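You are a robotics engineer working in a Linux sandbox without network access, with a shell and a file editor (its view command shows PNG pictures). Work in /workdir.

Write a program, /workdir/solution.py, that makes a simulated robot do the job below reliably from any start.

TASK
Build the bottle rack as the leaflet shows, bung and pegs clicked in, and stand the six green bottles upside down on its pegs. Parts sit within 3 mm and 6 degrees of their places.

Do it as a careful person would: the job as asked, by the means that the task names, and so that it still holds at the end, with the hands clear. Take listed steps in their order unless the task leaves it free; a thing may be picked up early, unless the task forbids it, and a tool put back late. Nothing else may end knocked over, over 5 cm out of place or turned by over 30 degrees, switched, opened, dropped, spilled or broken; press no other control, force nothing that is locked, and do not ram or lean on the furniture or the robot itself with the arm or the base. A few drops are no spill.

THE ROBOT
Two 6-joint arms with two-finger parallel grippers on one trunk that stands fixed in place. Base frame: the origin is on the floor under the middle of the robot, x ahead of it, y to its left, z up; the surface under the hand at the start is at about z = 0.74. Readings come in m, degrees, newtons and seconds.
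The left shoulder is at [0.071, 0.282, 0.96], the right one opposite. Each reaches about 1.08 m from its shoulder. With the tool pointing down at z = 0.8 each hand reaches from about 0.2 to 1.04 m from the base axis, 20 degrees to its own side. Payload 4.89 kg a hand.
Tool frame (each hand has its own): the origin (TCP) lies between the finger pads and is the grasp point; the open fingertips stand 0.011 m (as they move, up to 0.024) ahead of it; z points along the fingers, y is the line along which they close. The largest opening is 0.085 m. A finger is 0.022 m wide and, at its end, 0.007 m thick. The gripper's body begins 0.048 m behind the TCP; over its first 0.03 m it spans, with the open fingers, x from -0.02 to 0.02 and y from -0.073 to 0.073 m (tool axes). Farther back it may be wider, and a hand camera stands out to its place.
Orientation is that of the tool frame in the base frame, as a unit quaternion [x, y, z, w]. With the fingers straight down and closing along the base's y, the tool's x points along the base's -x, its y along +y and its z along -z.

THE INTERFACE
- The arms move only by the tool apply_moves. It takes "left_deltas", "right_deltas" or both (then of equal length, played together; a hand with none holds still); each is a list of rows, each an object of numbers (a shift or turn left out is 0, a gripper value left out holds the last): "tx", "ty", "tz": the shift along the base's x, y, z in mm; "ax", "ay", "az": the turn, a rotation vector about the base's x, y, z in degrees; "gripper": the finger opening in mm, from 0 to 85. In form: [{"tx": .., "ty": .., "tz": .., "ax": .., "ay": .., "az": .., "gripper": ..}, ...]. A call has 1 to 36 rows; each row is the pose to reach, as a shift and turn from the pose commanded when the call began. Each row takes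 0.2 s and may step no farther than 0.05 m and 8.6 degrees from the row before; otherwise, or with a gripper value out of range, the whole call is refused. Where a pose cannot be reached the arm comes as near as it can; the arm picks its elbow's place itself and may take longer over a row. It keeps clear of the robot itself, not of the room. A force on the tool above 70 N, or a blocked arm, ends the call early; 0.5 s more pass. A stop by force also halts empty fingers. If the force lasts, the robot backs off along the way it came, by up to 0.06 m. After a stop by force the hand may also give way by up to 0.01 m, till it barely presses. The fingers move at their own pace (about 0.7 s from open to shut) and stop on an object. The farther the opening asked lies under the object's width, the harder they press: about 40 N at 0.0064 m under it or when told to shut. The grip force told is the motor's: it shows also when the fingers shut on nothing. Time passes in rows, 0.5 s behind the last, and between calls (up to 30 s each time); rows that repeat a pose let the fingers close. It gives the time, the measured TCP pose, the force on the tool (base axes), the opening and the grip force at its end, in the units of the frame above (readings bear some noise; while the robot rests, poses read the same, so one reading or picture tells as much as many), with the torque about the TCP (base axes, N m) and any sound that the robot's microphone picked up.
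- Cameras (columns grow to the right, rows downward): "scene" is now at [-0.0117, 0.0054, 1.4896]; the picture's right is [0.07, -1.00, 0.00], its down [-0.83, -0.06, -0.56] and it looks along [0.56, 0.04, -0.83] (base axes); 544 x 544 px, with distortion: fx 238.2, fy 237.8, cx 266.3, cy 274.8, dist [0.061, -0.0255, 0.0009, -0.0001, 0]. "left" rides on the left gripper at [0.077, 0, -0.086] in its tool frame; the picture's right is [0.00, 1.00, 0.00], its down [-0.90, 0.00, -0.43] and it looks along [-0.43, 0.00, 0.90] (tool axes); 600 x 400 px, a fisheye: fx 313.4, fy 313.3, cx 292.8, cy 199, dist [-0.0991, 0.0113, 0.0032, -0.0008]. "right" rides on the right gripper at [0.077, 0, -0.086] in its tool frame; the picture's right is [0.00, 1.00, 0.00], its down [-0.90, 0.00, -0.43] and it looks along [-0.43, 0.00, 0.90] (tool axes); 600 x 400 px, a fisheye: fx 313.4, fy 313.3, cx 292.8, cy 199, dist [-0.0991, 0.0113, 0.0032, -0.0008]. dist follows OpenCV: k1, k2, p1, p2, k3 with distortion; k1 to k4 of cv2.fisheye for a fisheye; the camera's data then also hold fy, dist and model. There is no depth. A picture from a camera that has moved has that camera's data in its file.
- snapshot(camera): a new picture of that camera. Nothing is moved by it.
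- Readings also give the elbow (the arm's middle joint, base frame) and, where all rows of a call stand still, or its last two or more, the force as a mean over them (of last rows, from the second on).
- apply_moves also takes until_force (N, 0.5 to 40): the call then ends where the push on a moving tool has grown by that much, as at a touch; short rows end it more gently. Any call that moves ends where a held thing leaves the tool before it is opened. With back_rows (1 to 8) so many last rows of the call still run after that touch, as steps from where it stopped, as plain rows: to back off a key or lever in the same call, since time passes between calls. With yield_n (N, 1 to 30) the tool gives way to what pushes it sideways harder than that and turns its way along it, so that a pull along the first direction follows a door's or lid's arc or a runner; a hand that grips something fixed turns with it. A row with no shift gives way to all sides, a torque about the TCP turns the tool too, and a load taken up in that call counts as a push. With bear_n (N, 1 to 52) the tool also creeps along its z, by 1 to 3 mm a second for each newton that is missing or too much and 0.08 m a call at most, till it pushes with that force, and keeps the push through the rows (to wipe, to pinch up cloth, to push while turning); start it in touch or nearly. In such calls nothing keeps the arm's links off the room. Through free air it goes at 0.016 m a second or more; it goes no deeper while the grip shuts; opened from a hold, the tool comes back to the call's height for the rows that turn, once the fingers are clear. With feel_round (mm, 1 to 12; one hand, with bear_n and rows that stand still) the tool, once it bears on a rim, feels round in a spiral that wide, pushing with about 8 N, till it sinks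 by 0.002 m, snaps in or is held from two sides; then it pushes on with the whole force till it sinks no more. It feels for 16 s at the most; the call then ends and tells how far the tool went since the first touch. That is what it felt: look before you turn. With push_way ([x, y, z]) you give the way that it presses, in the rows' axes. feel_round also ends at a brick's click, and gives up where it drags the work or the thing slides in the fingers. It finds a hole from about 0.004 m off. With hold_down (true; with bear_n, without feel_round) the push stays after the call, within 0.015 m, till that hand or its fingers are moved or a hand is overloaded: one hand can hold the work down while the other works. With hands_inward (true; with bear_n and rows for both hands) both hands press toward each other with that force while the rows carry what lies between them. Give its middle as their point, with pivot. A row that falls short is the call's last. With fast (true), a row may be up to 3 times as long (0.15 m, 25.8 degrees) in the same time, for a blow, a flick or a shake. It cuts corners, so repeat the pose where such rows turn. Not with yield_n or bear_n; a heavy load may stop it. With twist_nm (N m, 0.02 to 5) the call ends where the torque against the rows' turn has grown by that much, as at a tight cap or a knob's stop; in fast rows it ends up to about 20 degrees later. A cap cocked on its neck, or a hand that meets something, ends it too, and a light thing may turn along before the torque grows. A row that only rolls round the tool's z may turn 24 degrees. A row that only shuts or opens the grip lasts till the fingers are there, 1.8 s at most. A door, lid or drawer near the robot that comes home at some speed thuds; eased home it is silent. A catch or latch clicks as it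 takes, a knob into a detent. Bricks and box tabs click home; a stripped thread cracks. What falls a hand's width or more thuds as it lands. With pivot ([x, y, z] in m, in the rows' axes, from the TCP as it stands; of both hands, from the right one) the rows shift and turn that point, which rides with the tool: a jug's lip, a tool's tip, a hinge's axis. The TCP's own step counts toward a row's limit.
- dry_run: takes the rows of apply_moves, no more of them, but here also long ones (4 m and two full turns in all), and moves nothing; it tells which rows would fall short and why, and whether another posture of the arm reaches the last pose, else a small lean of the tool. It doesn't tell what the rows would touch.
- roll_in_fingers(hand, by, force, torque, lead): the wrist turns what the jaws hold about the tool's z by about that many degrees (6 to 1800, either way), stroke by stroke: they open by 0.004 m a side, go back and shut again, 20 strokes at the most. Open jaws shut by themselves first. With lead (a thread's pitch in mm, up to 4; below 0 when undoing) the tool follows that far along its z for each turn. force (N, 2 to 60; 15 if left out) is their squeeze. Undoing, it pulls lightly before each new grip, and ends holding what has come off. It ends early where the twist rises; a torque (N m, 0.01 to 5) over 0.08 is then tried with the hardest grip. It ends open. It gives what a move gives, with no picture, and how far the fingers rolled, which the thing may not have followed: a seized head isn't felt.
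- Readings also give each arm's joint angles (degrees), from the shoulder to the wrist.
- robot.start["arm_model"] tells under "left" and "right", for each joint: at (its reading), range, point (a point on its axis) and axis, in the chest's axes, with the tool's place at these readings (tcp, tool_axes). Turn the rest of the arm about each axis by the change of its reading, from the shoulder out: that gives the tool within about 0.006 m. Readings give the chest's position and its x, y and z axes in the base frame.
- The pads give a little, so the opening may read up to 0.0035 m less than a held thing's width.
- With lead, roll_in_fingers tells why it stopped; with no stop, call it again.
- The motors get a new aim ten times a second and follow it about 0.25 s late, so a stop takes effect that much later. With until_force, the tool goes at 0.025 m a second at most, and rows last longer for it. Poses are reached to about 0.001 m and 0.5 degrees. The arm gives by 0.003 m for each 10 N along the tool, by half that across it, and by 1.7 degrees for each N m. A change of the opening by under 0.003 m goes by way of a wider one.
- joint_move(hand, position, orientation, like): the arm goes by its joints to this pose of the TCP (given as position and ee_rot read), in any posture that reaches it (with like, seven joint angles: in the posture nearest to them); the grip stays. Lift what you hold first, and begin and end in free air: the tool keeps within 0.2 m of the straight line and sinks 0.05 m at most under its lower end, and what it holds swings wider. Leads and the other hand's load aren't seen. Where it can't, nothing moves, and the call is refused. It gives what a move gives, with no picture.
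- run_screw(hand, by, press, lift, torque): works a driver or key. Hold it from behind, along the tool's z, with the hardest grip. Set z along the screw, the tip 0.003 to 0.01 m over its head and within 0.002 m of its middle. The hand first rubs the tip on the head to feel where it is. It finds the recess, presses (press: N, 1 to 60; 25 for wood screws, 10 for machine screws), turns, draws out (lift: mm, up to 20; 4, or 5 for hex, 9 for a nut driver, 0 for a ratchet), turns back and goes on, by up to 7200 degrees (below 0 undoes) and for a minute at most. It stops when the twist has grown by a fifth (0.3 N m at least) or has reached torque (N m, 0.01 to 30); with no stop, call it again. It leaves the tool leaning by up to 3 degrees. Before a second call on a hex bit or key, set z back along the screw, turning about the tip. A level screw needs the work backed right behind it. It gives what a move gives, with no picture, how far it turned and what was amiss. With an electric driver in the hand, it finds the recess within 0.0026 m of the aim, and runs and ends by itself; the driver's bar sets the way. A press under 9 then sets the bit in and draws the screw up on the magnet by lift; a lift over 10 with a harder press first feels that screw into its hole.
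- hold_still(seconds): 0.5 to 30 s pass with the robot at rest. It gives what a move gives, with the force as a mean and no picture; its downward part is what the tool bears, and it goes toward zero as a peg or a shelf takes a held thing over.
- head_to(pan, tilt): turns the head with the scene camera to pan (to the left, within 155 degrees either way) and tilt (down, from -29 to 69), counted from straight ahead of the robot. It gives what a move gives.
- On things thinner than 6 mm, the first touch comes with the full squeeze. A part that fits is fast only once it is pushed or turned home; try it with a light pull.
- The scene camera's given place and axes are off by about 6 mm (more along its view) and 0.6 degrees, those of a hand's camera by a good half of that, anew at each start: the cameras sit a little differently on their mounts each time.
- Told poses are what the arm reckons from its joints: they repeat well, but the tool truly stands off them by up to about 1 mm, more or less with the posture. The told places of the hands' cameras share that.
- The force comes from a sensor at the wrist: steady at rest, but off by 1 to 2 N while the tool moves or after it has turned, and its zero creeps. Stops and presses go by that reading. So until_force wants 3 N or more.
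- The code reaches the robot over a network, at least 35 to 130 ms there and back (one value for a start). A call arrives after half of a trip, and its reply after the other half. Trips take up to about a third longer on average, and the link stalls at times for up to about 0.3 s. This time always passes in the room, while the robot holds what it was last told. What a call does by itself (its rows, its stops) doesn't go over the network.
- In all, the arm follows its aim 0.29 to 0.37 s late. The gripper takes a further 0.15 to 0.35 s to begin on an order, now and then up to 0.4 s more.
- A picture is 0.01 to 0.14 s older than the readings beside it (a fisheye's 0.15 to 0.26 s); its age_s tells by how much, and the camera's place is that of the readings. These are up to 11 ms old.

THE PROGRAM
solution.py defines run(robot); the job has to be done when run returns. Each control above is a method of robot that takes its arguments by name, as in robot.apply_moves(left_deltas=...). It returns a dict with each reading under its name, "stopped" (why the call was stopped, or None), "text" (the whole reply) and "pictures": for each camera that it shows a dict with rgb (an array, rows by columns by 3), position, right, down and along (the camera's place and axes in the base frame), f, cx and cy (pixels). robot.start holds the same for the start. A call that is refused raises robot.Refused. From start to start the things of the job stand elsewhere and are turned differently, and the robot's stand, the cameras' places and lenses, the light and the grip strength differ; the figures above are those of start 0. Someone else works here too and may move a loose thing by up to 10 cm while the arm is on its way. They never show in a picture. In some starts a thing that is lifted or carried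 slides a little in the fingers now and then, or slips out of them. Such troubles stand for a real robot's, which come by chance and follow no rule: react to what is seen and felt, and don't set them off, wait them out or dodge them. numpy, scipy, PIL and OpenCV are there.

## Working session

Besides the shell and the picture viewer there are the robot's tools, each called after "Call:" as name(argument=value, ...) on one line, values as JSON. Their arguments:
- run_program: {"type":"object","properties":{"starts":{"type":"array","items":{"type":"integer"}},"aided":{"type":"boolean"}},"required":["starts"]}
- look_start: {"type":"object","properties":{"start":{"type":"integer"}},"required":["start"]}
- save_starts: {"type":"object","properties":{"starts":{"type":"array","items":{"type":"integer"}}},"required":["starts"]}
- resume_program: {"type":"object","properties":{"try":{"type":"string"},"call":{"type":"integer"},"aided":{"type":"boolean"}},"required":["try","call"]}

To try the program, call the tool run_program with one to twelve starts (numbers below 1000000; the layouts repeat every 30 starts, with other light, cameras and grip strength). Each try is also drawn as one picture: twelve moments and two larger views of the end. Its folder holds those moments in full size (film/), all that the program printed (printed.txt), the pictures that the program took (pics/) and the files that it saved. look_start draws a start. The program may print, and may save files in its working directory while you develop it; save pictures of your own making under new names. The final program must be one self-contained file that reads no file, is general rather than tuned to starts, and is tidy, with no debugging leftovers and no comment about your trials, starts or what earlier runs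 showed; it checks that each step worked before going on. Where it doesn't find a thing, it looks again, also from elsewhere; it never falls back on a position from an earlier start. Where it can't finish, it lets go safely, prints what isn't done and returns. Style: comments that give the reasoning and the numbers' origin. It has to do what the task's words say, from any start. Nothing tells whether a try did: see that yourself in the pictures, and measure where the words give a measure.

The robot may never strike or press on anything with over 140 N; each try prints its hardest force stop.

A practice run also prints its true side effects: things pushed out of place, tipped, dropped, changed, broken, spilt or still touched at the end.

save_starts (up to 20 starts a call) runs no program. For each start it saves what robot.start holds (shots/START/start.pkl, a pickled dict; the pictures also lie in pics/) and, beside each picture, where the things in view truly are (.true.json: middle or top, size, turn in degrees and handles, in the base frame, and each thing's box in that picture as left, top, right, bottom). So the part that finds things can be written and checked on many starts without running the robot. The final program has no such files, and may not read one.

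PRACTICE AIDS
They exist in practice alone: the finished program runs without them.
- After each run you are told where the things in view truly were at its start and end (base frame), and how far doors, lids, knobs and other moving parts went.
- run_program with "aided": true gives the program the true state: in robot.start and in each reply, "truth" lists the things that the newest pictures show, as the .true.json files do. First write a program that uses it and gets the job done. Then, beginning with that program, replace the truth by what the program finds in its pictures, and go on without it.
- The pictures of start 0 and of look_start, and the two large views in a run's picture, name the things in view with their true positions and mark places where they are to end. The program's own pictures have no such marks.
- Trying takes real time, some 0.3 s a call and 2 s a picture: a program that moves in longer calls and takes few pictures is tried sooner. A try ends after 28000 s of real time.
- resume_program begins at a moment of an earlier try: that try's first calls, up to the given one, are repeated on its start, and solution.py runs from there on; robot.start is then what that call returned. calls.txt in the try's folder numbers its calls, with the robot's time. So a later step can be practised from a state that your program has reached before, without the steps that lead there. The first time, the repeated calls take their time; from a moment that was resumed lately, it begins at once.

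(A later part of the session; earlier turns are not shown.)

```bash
        arc = 6 * max(angle_between(a, b) for a, b in zip(probes, probes[1:]))
        rows = int(max(1, np.ceil(np.linalg.norm(end[:3] - start[:3]) / step), np.ceil(arc / 8.0)))
        return list(np.linspace(start, end, rows + 1)[1:])

    def play(self, poses, gap=None, settle=0, **options):
        """Run through poses and stand still for settle rows. Returns True if a touch that was asked for ended it."""
        poses = list(poses) + [poses[-1]] * settle
        if angle_between(axes_of(poses[0]), self.commanded[1]) > 8.5:
            poses.insert(0, self.pose)
        for first in range(0, len(poses), 36):
            part, rows = poses[first:first + 36], []
            for pose in part:
                turn = Rotation.from_matrix(axes_of(pose) @ self.commanded[1].T).as_rotvec(degrees=True)
                values = np.r_[(pose[:3] - self.commanded[0]) * 1000, turn]
                rows.append(dict(zip(("tx", "ty", "tz", "ax", "ay", "az"), values.tolist())))
            if gap is not None and first == 0:
                rows[0]["gripper"] = float(np.clip(gap * 1000, 0, 85))
            reply = self.robot.apply_moves(**{self.name + "_deltas": rows}, **options)
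            self.read(reply)
            stopped, short = reply["stopped"] or "", "out of reach" in reply["text"]
            if stopped or short or "bear_n" in options:
                # Rows count from the commanded pose, which the robot resets in these cases.
                self.pose = min([self.pose] + part, key=lambda pose: angle_between(axes_of(pose), self.axes))
                self.take_measured_pose()
            else:
                self.pose, self.commanded = part[-1], (part[-1][:3], axes_of(part[-1]))
            if self.load and ("left the tool" in stopped or self.gap < self.load.gap / 2):
                thing, self.load = self.load.thing, None
                thing.lost = True
                raise Setback("a %s slipped out of the %s hand" % (thing.kind.name, self.name))
            if "as was asked" in stopped:
                return True
            if stopped or (short and np.linalg.norm(self.position - part[-1][:3]) > 0.01):
                raise Setback(stopped or "the %s arm fell short" % self.name)
        return False

    def take_measured_pose(self):
        self.pose = np.r_[self.position, self.pose[3:]]
        self.commanded = self.position, self.axes

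    def move(self, pose, step=0.035, **options):
        return self.play(self.line(self.pose, pose, step), **options)

    def lift(self, height, **options):
        self.move(shifted(self.pose, UP * height), 0.015, **options)

    def move_exactly(self, pose, **options):
        """Move through free air, and take out what earlier stops have left of an offset."""
        for _ in range(2):
            self.move(pose, 0.02, settle=2, **options)
            if np.linalg.norm(self.position - pose[:3]) < 0.0006 and angle_between(axes_of(pose), self.axes) < 0.4:
                break
            self.take_measured_pose()

    def lower(self, pose, force):
        """Go gently toward a pose until something resists. Returns by how much the hand stays above it."""
        for _ in range(4):
            height = self.position[2]
            touched = self.move(pose, 0.005, settle=1, until_force=force)
            # A glancing touch ends the call as well, so only a stop without headway counts.
            if not touched or height - self.position[2] < 0.003 or self.position[2] - pose[2] < 0.002:
                break
        return self.position[2] - pose[2]

    def fingers(self, gap):
        self.play([self.pose], gap=gap, settle=1)

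    def release(self, gap):
        self.load = None
        self.fingers(gap)
        self.take_measured_pose()

    def within_reach(self, pose):
        """The pose, drawn in toward the arm's base as far as its reach demands."""
        inward = unit((self.base - pose[:3]) * [1, 1, 0])
        for _ in range(8):
            lack = 0.004 - self.posture(pose)[0]
            if lack <= 0:
                break
            pose = shifted(pose, (lack + 0.001) * inward)
        return pose

    def travel(self, goal, things, gap=None, lowest=0.0):
        """Go up, across and down, at the least height that clears the things well, and come to rest."""
        start = self.pose
        across = [start] + self.line(start, goal, 0.04)
        obstacles, loose = spheres_of(things), spheres_of(thing for thing in things if thing.kind is not LEAFLET)
        # Loose things may have been shifted by 0.1 m since they were seen, so a long way allows for that.
        slack = min(0.1, apart(start, goal) / 2)
        lowest, best = max(lowest, min(start[2], goal[2])), (-np.inf, None)
        for height in np.arange(lowest, max(1.22, lowest + 0.01), 0.015):
            level = [self.within_reach(shifted(pose, UP * max(0, height - pose[2]))) for pose in across]
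            body = np.vstack([self.spheres(pose, max(self.gap, gap or 0), self.load) for pose in level])
            room = min(clearance(body, obstacles), clearance(body, loose, slack),
                       (body[:, 2] - body[:, 3]).min() - TABLE_Z - 0.01)
            if room > best[0] + 0.002:
                best = room, level
            if room > 0.015:
                break
        poses = []
        for a, b in zip([start] + best[1], best[1] + [goal]):
            if not np.allclose(a, b):
                poses += self.line(a, b)
        self.play(poses or [goal], gap=gap, settle=2)
E
python3 -c "
import pickle;m=pickle.load(open('shots/0/start.pkl','rb'))['arm_model'];print(m['left']['range'],m['right']['range'])
import numpy as np
P=np.array([[*d['left_position'],*d['right_position'],*d['left_ee_rot'],*d['right_ee_rot']] for d in (pickle.load(open(f'shots/{s}/start.pkl','rb')) for s in range(30))]);print(P.min(0),P.max(0))"
```

```text
[[-170.0, 170.0], [-95.0, 112.0], [0.0, 0.0], [2.0, 164.0], [-66.0, 273.0], [-170.0, 170.0], [-175.0, 175.0]] [[-170.0, 170.0], [-95.0, 112.0], [0.0, 0.0], [2.0, 164.0], [-66.0, 273.0], [-170.0, 170.0], [-175.0, 175.0]]
[ 0.5333  0.0422  0.9744  0.4693 -0.5296  0.9749 -0.001   1.     -0.001
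 -0.001  -0.001   1.     -0.002  -0.001 ] [ 7.1740e-01  5.0330e-01  1.0823e+00  7.0740e-01 -9.2500e-02  1.0759e+00
  2.0000e-03  1.0000e+00  0.0000e+00  1.0000e-03  1.0000e-03  1.0000e+00
  1.0000e-03  2.0000e-03]
```

```bash
cd /workdir && ls -la . src dev runs && cat src/a_head.py src/b_things.py
```

```text
.:
total 64
drwxr-xr-x  9 agent agent  4096 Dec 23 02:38 .
drwxr-xr-x 22 root  root   4096 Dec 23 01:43 ..
drwxr-xr-x  2 agent agent  4096 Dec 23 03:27 dev
drwxr-xr-x  2 agent agent  4096 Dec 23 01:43 pics
drwxr-xr-x 18 agent agent  4096 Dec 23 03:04 runs
drwxr-xr-x 32 agent agent  4096 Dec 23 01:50 shots
-rw-r--r--  1 agent agent 22810 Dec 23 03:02 solution.py
drwxr-xr-x  2 agent agent  4096 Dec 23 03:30 src
drwxr-xr-x  3 agent agent  4096 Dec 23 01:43 start0
drwxr-xr-x  2 agent agent  4096 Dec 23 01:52 view

dev:
total 60
drwxr-xr-x 2 agent agent  4096 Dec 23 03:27 .
drwxr-xr-x 9 agent agent  4096 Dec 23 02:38 ..
-rw-r--r-- 1 agent agent  5978 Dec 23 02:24 base.py
-rw-r--r-- 1 agent agent   389 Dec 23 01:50 common.py
-rw-r--r-- 1 agent agent  2948 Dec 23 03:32 lab.py
-rw-r--r-- 1 agent agent  1475 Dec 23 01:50 layouts.py
-rw-r--r-- 1 agent agent   893 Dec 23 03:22 m.py
-rw-r--r-- 1 agent agent  2804 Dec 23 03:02 mock.py
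-rw-r--r-- 1 agent agent   390 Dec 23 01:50 mont.py
-rw-r--r-- 1 agent agent  2075 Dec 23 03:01 rect.py
-rw-r--r-- 1 agent agent 10817 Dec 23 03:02 skeleton.py
-rw-r--r-- 1 agent agent   961 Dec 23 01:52 v.py

runs:
total 72
drwxr-xr-x 18 agent agent 4096 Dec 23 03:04 .
drwxr-xr-x  9 agent agent 4096 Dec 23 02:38 ..
drwxr-xr-x  3 agent agent 4096 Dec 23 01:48 002_start1
drwxr-xr-x  4 agent agent 4096 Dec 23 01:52 004_start0
drwxr-xr-x  4 agent agent 4096 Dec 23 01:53 005_start0
drwxr-xr-x  4 agent agent 4096 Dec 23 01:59 006_start0
drwxr-xr-x  4 agent agent 4096 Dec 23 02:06 007_start0
drwxr-xr-x  4 agent agent 4096 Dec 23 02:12 008_start0
drwxr-xr-x  4 agent agent 4096 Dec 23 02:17 009_start0
drwxr-xr-x  4 agent agent 4096 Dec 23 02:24 010_start0
drwxr-xr-x  4 agent agent 4096 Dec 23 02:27 011_start0
drwxr-xr-x  4 agent agent 4096 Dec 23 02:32 012_start0
drwxr-xr-x  4 agent agent 4096 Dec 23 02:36 013_start0
drwxr-xr-x  4 agent agent 4096 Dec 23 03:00 014_start0
drwxr-xr-x  4 agent agent 4096 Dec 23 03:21 015_start1
drwxr-xr-x  4 agent agent 4096 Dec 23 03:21 015_start14
drwxr-xr-x  4 agent agent 4096 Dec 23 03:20 015_start19
drwxr-xr-x  4 agent agent 4096 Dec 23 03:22 015_start9

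src:
total 52
drwxr-xr-x 2 agent agent  4096 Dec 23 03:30 .
drwxr-xr-x 9 agent agent  4096 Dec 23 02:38 ..
-rw-r--r-- 1 agent agent  3617 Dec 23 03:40 a_head.py
-rw-r--r-- 1 agent agent  6326 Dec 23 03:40 b_things.py
-rw-r--r-- 1 agent agent 20135 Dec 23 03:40 c_vision.py
-rw-r--r-- 1 agent agent 11088 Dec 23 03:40 e_arm.py
"""Build the bottle rack as the leaflet shows and stand six bottles upside down on its pegs.

The leaflet's order is: bung, both rails, the pegs of the rail that lies to the left of the way from
the pan's middle to its drain, the other rail's pegs, and then the bottles, row by row in that order.

The right hand builds. The left hand lifts each bottle by its neck and holds it out level, and the
right hand takes it by its base, which turns it over without a hand having to go low among the others.
Things are found by laying their outlines on the hand cameras' pictures, and are looked at again from
just above before every grasp and every placing.

Lengths are in m and angles in degrees unless said otherwise. Sizes of things were measured in the
pictures; those of the hand come from the robot's description.
"""
import copy
from collections import namedtuple

import cv2
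import numpy as np
from scipy import ndimage
from scipy.spatial.distance import cdist
from scipy.spatial.transform import Rotation

UP = np.array([0.0, 0.0, 1.0])
TABLE_Z = 0.74
FLOOR = 0.004                         # thickness of the floors of the pan and the trays
REACH = (0.25, -0.72, 1.15, 0.72)     # x0, y0, x1, y1 of what the hands can reach
CAMERA_AT = np.array([0.077, 0.0, -0.086])
CAMERA_ALONG = np.array([-0.43, 0.0, 0.903])

# Places in the pan, whose x runs from its middle to its drain, and on a rail, whose x runs along it.
DRAIN_AT = np.array([0.046, 0.0, 0.009])
BUNG_SEAT = np.array([0.046, 0.0, 0.005])
RAIL_SEATS = ((0.0, 0.052, FLOOR), (0.0, -0.052, FLOOR))
STUDS = (0.0, -0.092, 0.092)
PEG_SEAT_Z = 0.014
BOTTLE_SEAT_Z = 0.013                 # a bottle's mouth rests on the foot of its peg


class Setback(Exception):
    """A step went wrong in a way that looking again and retrying may cure."""


class GiveUp(Exception):
    """The job cannot be finished."""


# Geometry


def unit(v):
    return np.asarray(v, float) / np.linalg.norm(v)


def about(axis, degrees):
    return Rotation.from_euler(axis, degrees, degrees=True).as_matrix()


def angle_between(axes, other_axes):
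    return np.degrees(Rotation.from_matrix(axes @ other_axes.T).magnitude())


def heading_of(v):
    return float(np.degrees(np.arctan2(v[1], v[0])))


def wrap(degrees, period=360.0):
    return (degrees + period / 2) % period - period / 2


def apart(a, b):
    """Distance seen from above."""
    return float(np.hypot(a[0] - b[0], a[1] - b[1]))


def axes_along(way):
    """Axes whose z points this way and whose y is level."""
    return about("ZY", [heading_of(way), np.degrees(np.arccos(np.clip(way[2], -1, 1)))])


def pose_at(position, yaw, slant=0.0, swing=0.0):
    """A tool pose as six numbers. From fingers straight down, the tool is slanted about its
    closing line toward the heading yaw (the camera trails behind), then swung sideways."""
    return np.r_[position, yaw, slant, swing].astype(float)


def axes_of(pose):
    return about("ZXY", [pose[3], pose[5], -pose[4]]) * [-1.0, 1.0, -1.0]


def pose_of(position, axes):
    yaw, swing, slant = Rotation.from_matrix(axes * [-1.0, 1.0, -1.0]).as_euler("ZXY", degrees=True)
    return pose_at(position, yaw, -slant, swing)


def shifted(pose, by):
    return pose + np.r_[by, 0, 0, 0]


def clearance(spheres, others, slack=0.0):
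    """Least distance between two sets of spheres, given as rows (x, y, z, radius),
    if the others may stand off sideways by the slack."""
    beside = np.maximum(cdist(spheres[:, :2], others[:, :2]) - slack, 0)
    return float((np.hypot(beside, spheres[:, 2:3] - others[:, 2]) - spheres[:, 3:] - others[:, 3]).min(initial=1))


# The things


def turned_piece(profile, x=0.0):
    """Points on a convex solid of revolution, from (radius, height) pairs in mm."""
    angles = np.linspace(0, 2 * np.pi, 24, endpoint=False)
    return np.array([(x + r * np.cos(a) / 1000, r * np.sin(a) / 1000, z / 1000) for r, z in profile for a in angles])


def plate(length, width, z, corner=0.0):
    """Points round a level rectangle with rounded corners."""
    return np.vstack([turned_piece([(corner * 1000, 0)]) + (x * (length / 2 - corner), y * (width / 2 - corner), z)
                      for x in (1, -1) for y in (1, -1)])


class Kind:
    """A kind of thing: the cue that sets it off in a picture, the match that a true one exceeds, its
    outline as convex pieces above the middle of its foot, and spheres (x, y, z, radius) that cover it."""

    def __init__(self, name, cue, least_match, pieces, spheres):
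        self.name, self.cue, self.least_match = name, cue, least_match
        self.pieces, self.points, self.spheres = pieces, np.vstack(pieces), np.reshape(spheres, (-1, 4))
        self.radius, self.height = self.points[:, 1].max(), self.points[:, 2].max()


PAN = Kind("pan", "light", 0.7, [plate(0.2965, 0.200, 0.0175, 0.016)],
           [(x, y, -0.01, 0.027) for x in np.linspace(-0.125, 0.125, 9) for y in np.linspace(-0.077, 0.077, 6)])
DRAIN = Kind("drain", "dark", 0.4, [turned_piece([(6.8, 0)])], [])
RAIL = Kind("rail", "plain", 0.5,
            [plate(0.2633, 0.0451, 0.0132)] + [turned_piece([(4.2, 15.5), (4.2, 21)], x) for x in STUDS],
            [(x, y, 0.005, 0.012) for x in np.linspace(-0.122, 0.122, 15) for y in (-0.012, 0.012)])
BUNG = Kind("bung", "dark", 0.45,
            [turned_piece([(5, 0), (6.5, 2), (6.5, 7)]), turned_piece([(11, 6.5), (10.8, 9.5)]),
             turned_piece([(6, 10), (6, 23.2)])],
            [(0, 0, 0.0105, 0.011), (0, 0, 0.018, 0.007)])
PEG = Kind("peg", "red", 0.45,
           [turned_piece([(14.6, 0.3), (14.7, 11.6)]), turned_piece([(7.1, 11), (7.1, 66), (3, 79.2)])],
           [(0, 0, 0.010, 0.016)] + [(0, 0, z, 0.008) for z in (0.03, 0.04, 0.05, 0.06, 0.072)])
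BOTTLE = Kind("bottle", "green", 0.45,
              [turned_piece([(24.5, 1), (26.6, 3), (26.8, 86), (24.8, 96), (20, 106), (13, 118)]),
               turned_piece([(12.7, 118), (12.4, 149.5)])],
              [(0, 0, z, 0.029) for z in (0.025, 0.045, 0.07, 0.09)] + [(0, 0, z, 0.016) for z in (0.12, 0.138)]
              + [(x, y, 0.012, 0.015) for x in (0.011, -0.011) for y in (0.011, -0.011)])
# An A3 sheet that leans back by 22 degrees on a tent-shaped stand.
LEAFLET = Kind("leaflet", "light", 0.65, [(plate(0.297, 0.42, 0) + (0.1485, 0, 0)) @ about("y", 68)],
               [(0.11 + side * (0.088 - 0.4 * z), y, z, 0.024) for side in (1, -1)
                for y in np.linspace(-0.19, 0.19, 13) for z in np.linspace(0.01, 0.26, 9)])
PADS = Kind("open finger pads", "edge", 0.7,
            [np.vstack([plate(0.022, 0.0375, side * y, 0.004)[:, [0, 2, 1]] for y in (0.0425, 0.0493)])
             + UP * (0.011 - 0.0375 / 2) for side in (1, -1)], [])
ROUND = (BUNG, PEG, BOTTLE)


class Thing:
    """Where a thing is believed to be: the middle of its foot, and its axes."""

    def __init__(self, kind, foot, axes=np.eye(3)):
        self.kind, self.foot, self.axes = kind, np.array(foot, float), axes
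        self.match = self.seen = 0.0
        self.lost = False

    def at(self, local):
        return self.foot + np.asarray(local) @ self.axes.T

    def along(self, height):
        return self.at(UP * height)

    @property
    def middle(self):
        return self.along(self.kind.height / 2)

    @property
    def yaw(self):
        return heading_of(self.axes[:, 0])

    @property
    def tilt(self):
        return float(np.degrees(np.arccos(np.clip(self.axes[2, 2], -1, 1))))

    @property
    def lowest(self):
        return min(self.foot[2], self.at(self.kind.points)[:, 2].min())

    @property
    def convincing(self):
        return self.match > self.kind.least_match

    def spheres(self):
        return np.c_[self.at(self.kind.spheres[:, :3]), self.kind.spheres[:, 3]]

    def carried(self, origin, axes):
        """The thing as seen from outside the frame (origin, axes) in which it is given."""
        return Thing(self.kind, origin + axes @ self.foot, axes @ self.axes)

    def relative_to(self, origin, axes):
        return self.carried(-axes.T @ origin, axes.T)

    def become(self, other):
        self.foot, self.axes, self.lost = other.foot, other.axes, False


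def spheres_of(things):
    return np.vstack([np.empty((0, 4))] + [thing.spheres() for thing in things])


def fingertip(gap):
    """How far the fingertips stand ahead of the TCP: they swing on 57 mm links,
    from 24 mm when shut to 11 mm when fully open."""
    return 0.024 - 0.057 + np.sqrt(0.057 ** 2 - (gap / 2 - 0.005) ** 2)


def hand_pieces(gap):
    """What a hand's camera sees of it, as convex pieces in the tool frame: fingers, links and palm."""
    tip, half = fingertip(gap), gap / 2
    outlines = [(0.0115, [(half, tip), (half + 0.008, tip), (half + 0.014, tip - 0.018),
                          (half + 0.014, tip - 0.04), (half, tip - 0.04)]),
                (0.019, [(half + 0.001, tip - 0.038), (half + 0.034, tip - 0.038), (0.075, -0.07),
                         (0.075, -0.085), (0.006, -0.085)]),
                (0.021, [(0, -0.055), (0.03, -0.055), (0.03, -0.085), (0, -0.085)])]
    return [np.array([(x, side * y, z) for y, z in outline for x in (depth, -depth)])
            for depth, outline in outlines for side in (1, -1)]


def hand_spheres(gap):
    """Spheres that cover a hand, in the tool frame: camera, body, and then the fingers with their links."""
    tip, half = fingertip(gap), gap / 2
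    spheres = [(0.082, 0, -0.100, 0.020), (0.055, 0, -0.115, 0.014), (-0.042, 0, -0.104, 0.026),
               (0, 0, -0.075, 0.028), (0, 0, -0.115, 0.040), (0, 0, -0.160, 0.042), (0, 0, -0.200, 0.042)]
    for side in (1, -1):
        for x in (0.005, -0.005):
            spheres += [(x, side * (half + 0.005), tip - back, 0.007) for back in (0.006, 0.018, 0.030)]
        spheres += [(0, side * (half + 0.017), tip - 0.052, 0.017),
                    (0, side * (half / 2 + 0.037), -0.054, 0.017), (0, side * 0.055, -0.078, 0.018)]
    return np.array(spheres)
```

```bash
cd /workdir && cat src/c_vision.py
```

```text
# Seeing


def ramp(values, low, high):
    return np.clip((values - low) / (high - low), 0, 1)


def sample(image, pixels):
    """Bilinear lookup at a rows-by-columns array of pixel places; zero outside the picture."""
    return cv2.remap(image, pixels.astype(np.float32), None, cv2.INTER_LINEAR)


class View:
    """One picture of a hand's camera, with its place and the cue maps derived from it."""

    def __init__(self, picture, tcp, tool_axes, gap):
        self.tool = tcp, tool_axes
        self.origin = np.array(picture["position"])
        self.axes = np.array([picture[name] for name in ("right", "down", "along")]).T
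        self.told = tool_axes.T @ (self.origin - tcp), tool_axes.T @ self.axes
        self.focal = np.array([picture["f"], picture["fy"]])
        self.centre = np.array([picture["cx"], picture["cy"]])
        self.distortion = np.r_[np.array(picture["dist"])[::-1], 1.0]
        self.hand = [tcp + piece @ tool_axes.T for piece in hand_pieces(gap)]
        # Ratios of colours do not change with exposure; the 12 keeps the grain out of black.
        self.image = cv2.GaussianBlur(np.float32(picture["rgb"]), (0, 0), 0.7) + 12
        logs = np.log(self.image)
        red, green, blue = logs.transpose(2, 0, 1)
        value = logs.max(2)
        surroundings = cv2.morphologyEx(value, cv2.MORPH_CLOSE, np.ones((61, 61), np.uint8))
        # Log ratios: pegs over 0.8 and wood 0.3; glass over 0.2; the table 0.6; grey things under 0.1.
        self.cues = {"red": ramp(red - np.maximum(green, blue), 0.3, 0.8),
                     "green": ramp(green - np.maximum(red, blue), 0.05, 0.2),
                     "blue": ramp(blue - red, 0.2, 0.4),
                     "dark": ramp(surroundings - value, 0.3, 0.7) * ramp(value - logs.min(2), 0.6, 0.3)}

    def calibrate(self, pads):
        """Place the camera so that the pads, which seem to stand as given in the tool frame, stand true."""
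        (tcp, tool_axes), (origin, axes) = self.tool, self.told
        self.origin = tcp + tool_axes @ pads.axes.T @ (origin - pads.foot)
        self.axes = tool_axes @ pads.axes.T @ axes

    def project(self, points):
        local = (points - self.origin) @ self.axes
        radius = np.hypot(local[..., 0], local[..., 1]) + 1e-9
        angle = np.minimum(np.arctan2(radius, local[..., 2]), 1.5)
        scale = angle * np.polyval(self.distortion, angle ** 2) / radius
        return self.centre + self.focal * local[..., :2] * scale[..., None]

    def faces(self, thing):
        return unit(thing.middle - self.origin) @ self.axes[:, 2] > 0.4

    def rim(self, piece):
        """Points on a convex piece's outline, some four pixels apart, and their outward normals."""
        rays = piece - self.origin
        ahead = unit(rays.mean(0))
        across = unit(np.cross(self.axes[:, 1], ahead))
        flat = rays @ np.c_[across, np.cross(ahead, across)] / np.maximum(rays @ ahead, 1e-3)[:, None]
        corners = piece[cv2.convexHull(np.float32(flat), returnPoints=False)[:, 0]]
        sides = np.roll(corners, -1, 0) - corners
        normals = np.cross(sides, corners - self.origin)
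        sizes = np.linalg.norm(normals, axis=1) + 1e-12
        ends = np.r_[0, np.cumsum(self.focal[0] * sizes / ((corners + sides / 2 - self.origin) ** 2).sum(1))]
        count = int(np.clip(ends[-1] / 4, 16, 400))
        place = np.interp((np.arange(count) + 0.5) * ends[-1] / count, ends, np.arange(len(ends)))
        side = place.astype(int)
        return corners[side] + (place - side)[:, None] * sides[side], (normals / sizes[:, None])[side]

    def cover(self, pieces):
        mask = np.zeros(self.image.shape[:2], np.float32)
        for piece in pieces:
            cv2.fillPoly(mask, [np.int32(self.project(self.rim(piece)[0]) * 16)], 1.0, shift=4)
        return mask

    def silhouette(self, things):
        return self.cover([thing.at(piece) for thing in things if self.faces(thing) for piece in thing.kind.pieces])

    def clear(self, things):
        """Where the picture shows something other than the lens's border, the hand and these things."""
        lens = np.zeros(self.image.shape[:2], np.float32)
        cv2.circle(lens, tuple(int(c) for c in self.centre), int(0.98 * self.focal[0]), 1.0, -1)
        free = lens * (1 - self.cover(self.hand)) * (1 - self.silhouette(things))
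        return cv2.erode(free, np.ones((5, 5), np.uint8), borderValue=0)

    def clear_for(self, thing, others):
        """Where nothing hides the thing or, being of its kind, blends with it."""
        def in_the_way(other):
            if other.kind not in ROUND:
                return other.foot[2] > thing.foot[2] + 0.02
            nearer = np.linalg.norm(other.middle - self.origin) < np.linalg.norm(thing.middle - self.origin)
            return nearer or other.kind is thing.kind or thing.kind not in ROUND
        return self.clear(filter(in_the_way, others))

    def colour_in(self, thing, clear):
        """How many of the thing's pixels show its colour, how many are in sight, and how many it has."""
        inside = self.silhouette([thing])
        return np.array([(inside * clear * self.cues[thing.kind.cue]).sum(), (inside * clear).sum(), inside.sum()])

    def lacks(self, thing, others):
        """Whether a bung, peg or bottle is plainly not where it is believed to be."""
        coloured, in_sight, whole = self.colour_in(thing, self.clear_for(thing, others))
        return in_sight > max(0.5 * whole, 200) and coloured < 0.4 * in_sight

    def edges(self, thing, clear, reach):
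        """For each visible point of the thing's outline: its place, its normal, a pixel's size there, how
        much the picture looks like that outline at each pixel step along the normal, whether it is on a
        stud, and its share of the whole outline."""
        rims = [self.rim(thing.at(piece)) for piece in thing.kind.pieces]
        points, normals = (np.vstack(part) for part in zip(*rims))
        stud = (np.arange(len(points)) >= len(rims[0][0])) & (thing.kind is RAIL)
        pixel = np.linalg.norm(points - self.origin, axis=1) / self.focal[0]
        steps = np.arange(-reach - 8, reach + 9)
        pixels = self.project(points[:, None] + steps[:, None] * (normals * pixel[:, None])[:, None])
        cue, colour = thing.kind.cue, sample(self.image, pixels)
        rise = np.gradient(colour, axis=1) / (colour.mean((1, 2), keepdims=True) + 1)
        # The divisors are the relative change per pixel that counts as half an edge; grain makes 0.01.
        if cue == "dark":
            contrast = np.maximum(rise.mean(2), 0) / 0.12
        elif cue == "light":
            contrast = np.maximum(-rise[..., 0], 0) / 0.07
        else:
            contrast = np.abs(rise).max(2) / 0.05
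        response = contrast ** 2 / (1 + contrast ** 2)
        # Thinning puts a strong edge, which saturates over several pixels, at its steepest place.
        steepest = ndimage.maximum_filter1d(contrast, 3, axis=1)
        response *= (contrast / (steepest + 1e-6)) ** 3
        if cue == "plain":
            # A rail's top is featureless, so an edge that lies beyond another belongs to its shadow.
            passed = np.maximum.accumulate(response * (contrast >= steepest), axis=1)
            response[~stud, 2:] *= 1 - passed[~stud, :-2]
        elif cue in ("red", "green"):
            # Glass mirrors its surroundings where the view grazes it, so other edges count too, but less.
            fading = ramp(-np.gradient(sample(self.cues[cue], pixels), axis=1), 0.05, 0.4)
            response = np.maximum(fading, response * (0.6 if cue == "green" else 0.35))
        free = sample(clear, pixels)
        outer = np.ones(len(points), bool)
        if thing.kind in ROUND:
            outer = sample(self.silhouette([thing]), pixels)[:, steps == 2].ravel() < 0.5
        shown = outer & (free[:, steps == 0].ravel() > 0.5)
        parts = points, normals, pixel, (response * free)[:, 8:-8], stud, outer / max(outer.sum(), 1)
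        return [part[shown] for part in parts]


def fit(guess, views, spread, others=(), blur=4.0, pivot=None, frame=np.eye(3)):
    """Move a thing's model until its outline lies on the pictures' edges. The spread says how far
    the guess may be off: mm along and degrees about the frame's axes. Edges attract from about blur
    pixels at first, and from one pixel in the end. The result tells how many whole outlines were in
    sight (seen), and how well edges and colour agree with them (match, 0 to 1)."""
    pivot = guess.middle if pivot is None else pivot
    scale = np.r_[np.array(spread[:3]) / 1000, np.radians(spread[3:])]
    views = [view for view in views if view.faces(guess)]
    clears = [view.clear_for(guess, others) for view in views]
    change, thing = np.zeros(7), Thing(guess.kind, guess.foot, guess.axes)
    if not views:
        return thing
    for width in np.geomspace(blur, 1.0, 4).tolist() + [1.0]:
        reach = int(2.5 * width + 2)
        steps = np.arange(-reach, reach + 1)
        found = [view.edges(thing, clear, reach) for view, clear in zip(views, clears)]
        points, normals, pixel, response, stud, share = (np.concatenate(part) for part in zip(*found))
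        # The seventh unknown lets the outline swell by half a pixel or so, as glare and blur make it do.
        slope = np.c_[np.c_[normals @ frame, np.cross(points - pivot, normals) @ frame] * scale / pixel[:, None],
                      np.full(len(points), 0.5)]
        offset = slope[:, :6] @ change[:6]
        for _ in range(5):
            pull = response * np.exp(-0.5 * ((steps - (slope @ change - offset)[:, None]) / width) ** 2)
            total = pull.sum(1) + 1e-9
            # Each point is good to half a pixel, but eight neighbours err alike and count as one.
            weight = total / (total + 0.5) / (8 * 0.5 ** 2 * width)
            change = np.linalg.solve(np.eye(7) + slope.T * weight @ slope,
                                     slope.T @ (weight * (pull @ steps / total + offset)))
        turn = Rotation.from_rotvec(frame @ (change[3:6] * scale[3:])).as_matrix()
        thing = guess.carried(pivot + frame @ (change[:3] * scale[:3]) - turn @ pivot, turn)
    on_edge = ramp(pull.max(1), 0.1, 0.4)
    thing.seen, thing.match = float(share.sum()), float(on_edge[~stud].sum() / max((~stud).sum(), 8))
    if stud.any():
        # Any two parallel edges look like a rail; only the studs tell.
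        thing.match *= min(1.0, 0.3 + float(on_edge[stud].mean()))
    if guess.kind.cue in views[0].cues:
        coloured, in_sight, _ = sum(view.colour_in(thing, clear) for view, clear in zip(views, clears))
        thing.match *= float(coloured / (in_sight + 1))
    return thing


def best_fit(guesses, *arguments, **options):
    """The best of several fits; the first guess is the likeliest, so the others must do clearly better."""
    fits = [fit(guess, *arguments, **options) for guess in guesses]
    return max(fits, key=lambda thing: thing.match + 0.03 * (thing is fits[0]))


def refit(thing, view, others):
    """Measure anew where a thing stands on what it rests on; it is found from about 10 mm off."""
    turn = 0 if thing.kind in ROUND and not 20 < thing.tilt < 160 else 6 if thing.kind in ROUND else 1
    guesses = [Thing(thing.kind, thing.foot + about("z", thing.yaw) @ (x, y, 0), thing.axes)
               for x, y in [(0, 0)] + [(x, y) for x in (0.004, -0.004) for y in (0.004, -0.004)]]
    return best_fit(guesses, [view], (3, 3, 0, 0, 0, turn), others, blur=2.5 if thing.kind is RAIL else 5)


def seeming_pads(views):
    """Where one hand's open pads seem to be in the tool frame. The camera sits some 4 mm off its told
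    place, while the pads' true place is known, so this is the camera's calibration."""
    views = [copy.copy(view) for view in views]
    for view in views:
        (view.origin, view.axes), view.hand = view.told, hand_pieces(0.085)[2:]
    guesses = [Thing(PADS, (0, y, z)) for y in (0, -0.004, 0.004) for z in (0, -0.006, 0.006)]
    return best_fit(guesses, views, (4, 4, 4, 0.2, 0.2, 0.2), blur=6)


def rest(thing, views, others):
    """Put a thing on the table or on a tray's or the pan's floor, by the colour round it: the 4 mm between
    them is more than the pictures' parallax tells well. What is clearly higher rests on something else."""
    reach = thing.kind.radius + 0.005
    ring = np.array([thing.middle + about("z", yaw) @ (reach, 0, 0) for yaw in range(0, 360, 15)])
    if thing.kind is RAIL:
        ring = thing.at([(x, y, 0) for x in np.linspace(-0.12, 0.12, 12) for y in (reach, -reach)])
    ring[:, 2] = TABLE_Z
    blue = vote(views, "blue", ring[None], [thing] + [other for other in others if other.kind in ROUND]).mean()
    sink = thing.lowest - TABLE_Z - FLOOR * (blue < 0.35)
    if sink < 0.007:
        thing.foot = thing.foot - UP * sink
    return thing


def grid(area, step, height):
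    """Points over the area (x0, y0, x1, y1) at a height above the table."""
    x, y = np.meshgrid(np.arange(area[0], area[2], step), np.arange(area[1], area[3], step), indexing="ij")
    return np.float32(np.dstack([x, y, np.full_like(x, TABLE_Z + height)]))


def vote(views, cue, points, hiding):
    """The share of those pictures, two at least, in which each point shows the cue."""
    votes, voters = 0, 0
    for view in views:
        clear, pixels = view.clear(hiding), view.project(points.reshape(-1, *points.shape[-2:]))
        votes, voters = votes + sample(view.cues[cue] * clear, pixels), voters + sample(clear, pixels)
    return (votes / (np.maximum(voters, 2) + 0.2)).reshape(points.shape[:-1])


def overlaps(thing, others):
    rivals = [other for other in others if other.kind is thing.kind or {other.kind, thing.kind} <= set(ROUND)]
    return clearance(thing.spheres(), spheres_of(rivals)) < -0.008


def flat_guesses(kind, views, area, others):
    """The likeliest places of a flat thing. The pictures' edges are laid on a map of the table, as
    unit complex numbers at twice their angle so that contrast does not matter, and the thing's outline
    is slid over that map at each yaw."""
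    step, edge_height = 0.0025, kind.points[:, 2].min()
    points = grid(area, step, edge_height + FLOOR * (kind is RAIL))
    edges, voters = 0, 0
    for view in views:
        pixels = view.project(points)
        clear = sample(view.clear([other for other in others if other.kind in ROUND]), pixels)
        clear = cv2.erode(clear, np.ones((7, 7), np.uint8))
        logs = cv2.GaussianBlur(sample(np.log(view.image), pixels), (0, 0), 0.8)
        doubled = ((np.gradient(logs, axis=0) + 1j * np.gradient(logs, axis=1)) ** 2).mean(2)
        edges, voters = edges + clear * doubled / (np.abs(doubled) + 0.04 ** 2), voters + clear
    edges = edges / np.maximum(voters, 1.5)
    half = int(np.linalg.norm(kind.points[:, :2], axis=1).max() / step) + 3
    score, best_yaw = np.zeros(edges.shape), np.zeros(edges.shape)
    # The leaflet faces its reader; the others look alike after half a turn.
    for yaw in range(-45, 46, 2) if kind is LEAFLET else range(-90, 90, 2):
        drawing = np.zeros((2 * half + 1, 2 * half + 1), np.uint8)
        for number, piece in enumerate(kind.pieces):
            hull = cv2.convexHull(np.int32(((piece @ about("z", yaw).T)[:, 1::-1] / step + half) * 16))
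            cv2.fillConvexPoly(drawing, hull, 0 if number else 255, cv2.LINE_AA, shift=4)
        drawing = cv2.GaussianBlur(np.float32(drawing), (0, 0), 0.7)
        outline = (np.gradient(drawing, axis=0) + 1j * np.gradient(drawing, axis=1)) ** 2
        outline /= np.abs(outline).sum()
        agreement = sum(cv2.filter2D(np.float32(part(edges)), -1, np.float32(part(outline)),
                                     borderType=cv2.BORDER_CONSTANT) for part in (np.real, np.imag))
        best_yaw[agreement > score] = yaw
        score = np.maximum(score, agreement)
    peaks = np.argwhere((score == ndimage.maximum_filter(score, 5)) & (score > 0.1))
    peaks = sorted(map(tuple, peaks), key=lambda cell: -score[cell])[:20 if kind is RAIL else 6]
    return [Thing(kind, points[cell] - UP * edge_height, about("z", best_yaw[cell])) for cell in peaks]


def find_flat(kind, views, area, others, count):
    """Up to count pans, rails or leaflets besides the others."""
    spread = {PAN: (5, 5, 0, 0, 0, 2), RAIL: (4, 4, 2, 0, 0, 2), LEAFLET: (10, 20, 0, 0, 1, 3)}[kind]
    fits = [fit(guess, views, spread, others, blur=2.5 if kind is RAIL else 4)
            for guess in flat_guesses(kind, views, area, others)]
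    found = []
    for thing in sorted(fits, key=lambda thing: -thing.match):
        if thing.convincing and thing.seen > 1 and not overlaps(thing, others + found):
            found.append(thing)
    return found[:count]


def fallen_guesses(kind, cloud):
    """Ways in which a thing may lie within a cloud of points: along its longest extent, either way round."""
    middle = cloud.mean(0)
    longest = np.linalg.svd(cloud - middle, full_matrices=False)[2][0]
    ways = [longest, -longest]
    if kind is BUNG:
        # It is as wide as it is long. It lies on its flange and plug, or on its flange and knob.
        ways = [about("ZY", [yaw, tilt])[:, 2] for yaw in range(0, 360, 45) for tilt in (57, 110)]
    return [Thing(kind, middle - way * 0.42 * kind.height, axes_along(way)) for way in [UP] + ways]


def find_round(kind, views, area, others, count):
    """Up to count bungs, pegs or bottles besides the others, standing or fallen. Points in space that
    show the thing's colour in all pictures suggest where to try its model."""
    step = kind.radius / 3
    levels = np.array([grid(area, step, z) for z in np.linspace(FLOOR + step, kind.height + 0.01, 7)])
    untried = np.ones(levels.shape[1:3])
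    for leaflet in (other for other in others if other.kind is LEAFLET):
        # Its drawings have the colours of the real things.
        local = (levels[0] - leaflet.foot) @ leaflet.axes
        untried[(np.abs(local[..., 0] - 0.11) < 0.11) & (np.abs(local[..., 1]) < LEAFLET.radius)] = 0
    found, votes = [], None
    for _ in range(count + 6):
        known = others + found
        if votes is None:
            votes = vote(views, kind.cue, levels, [other for other in known if other.kind in ROUND + (DRAIN,)])
        column = ndimage.gaussian_filter(votes.mean(0), 1) * untried
        i, j = np.unravel_index(column.argmax(), column.shape)
        if column[i, j] < 0.06 or sum(thing.match > kind.least_match + 0.15 for thing in found) >= count:
            break
        untried[np.linalg.norm(levels[0] - levels[0, i, j], axis=2) < 1.5 * kind.radius] = 0
        thing = fit(Thing(kind, np.r_[levels[0, i, j, :2], TABLE_Z + FLOOR / 2]), views, (8, 8, 5, 0, 0, 0), known)
        labels = ndimage.label(votes > 0.75 * votes[:, i, j].max())[0]
        near = np.linalg.norm(levels[..., :2] - levels[0, i, j, :2], axis=3) < kind.height
        cloud = levels[near & (labels == labels[:, i, j].max())]
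        if thing.match < kind.least_match + 0.25 and len(cloud) > 3:
            fallen = best_fit(fallen_guesses(kind, cloud), views, (10, 10, 10, 15, 15, 15), known, blur=6)
            if fallen.match > thing.match + 0.08:
                thing = fallen
                thing.axes = axes_along(UP if thing.tilt < 8 else thing.axes[:, 2])
        if thing.convincing and thing.seen > 1 and not overlaps(thing, known):
            found.append(thing)
            votes = None
    return sorted(found, key=lambda thing: -thing.match)[:count]


def find(kind, views, area, others, count=1):
    found = (find_round if kind in ROUND else find_flat)(kind, views, area, others, count)
    return [thing if kind in (PAN, LEAFLET) else rest(thing, views, others) for thing in found]


def drain_of(pan):
    return Thing(DRAIN, pan.at(DRAIN_AT))


def drain_first(pan, views, others):
    """The pan turned so that its x points to its drain, which its outline does not tell."""
    ways = [Thing(PAN, pan.foot, pan.axes @ about("z", turn)) for turn in (0, 180)]
    return max(ways, key=lambda way: fit(drain_of(way), views, (2, 2, 0, 0, 0, 0), others).match)
```

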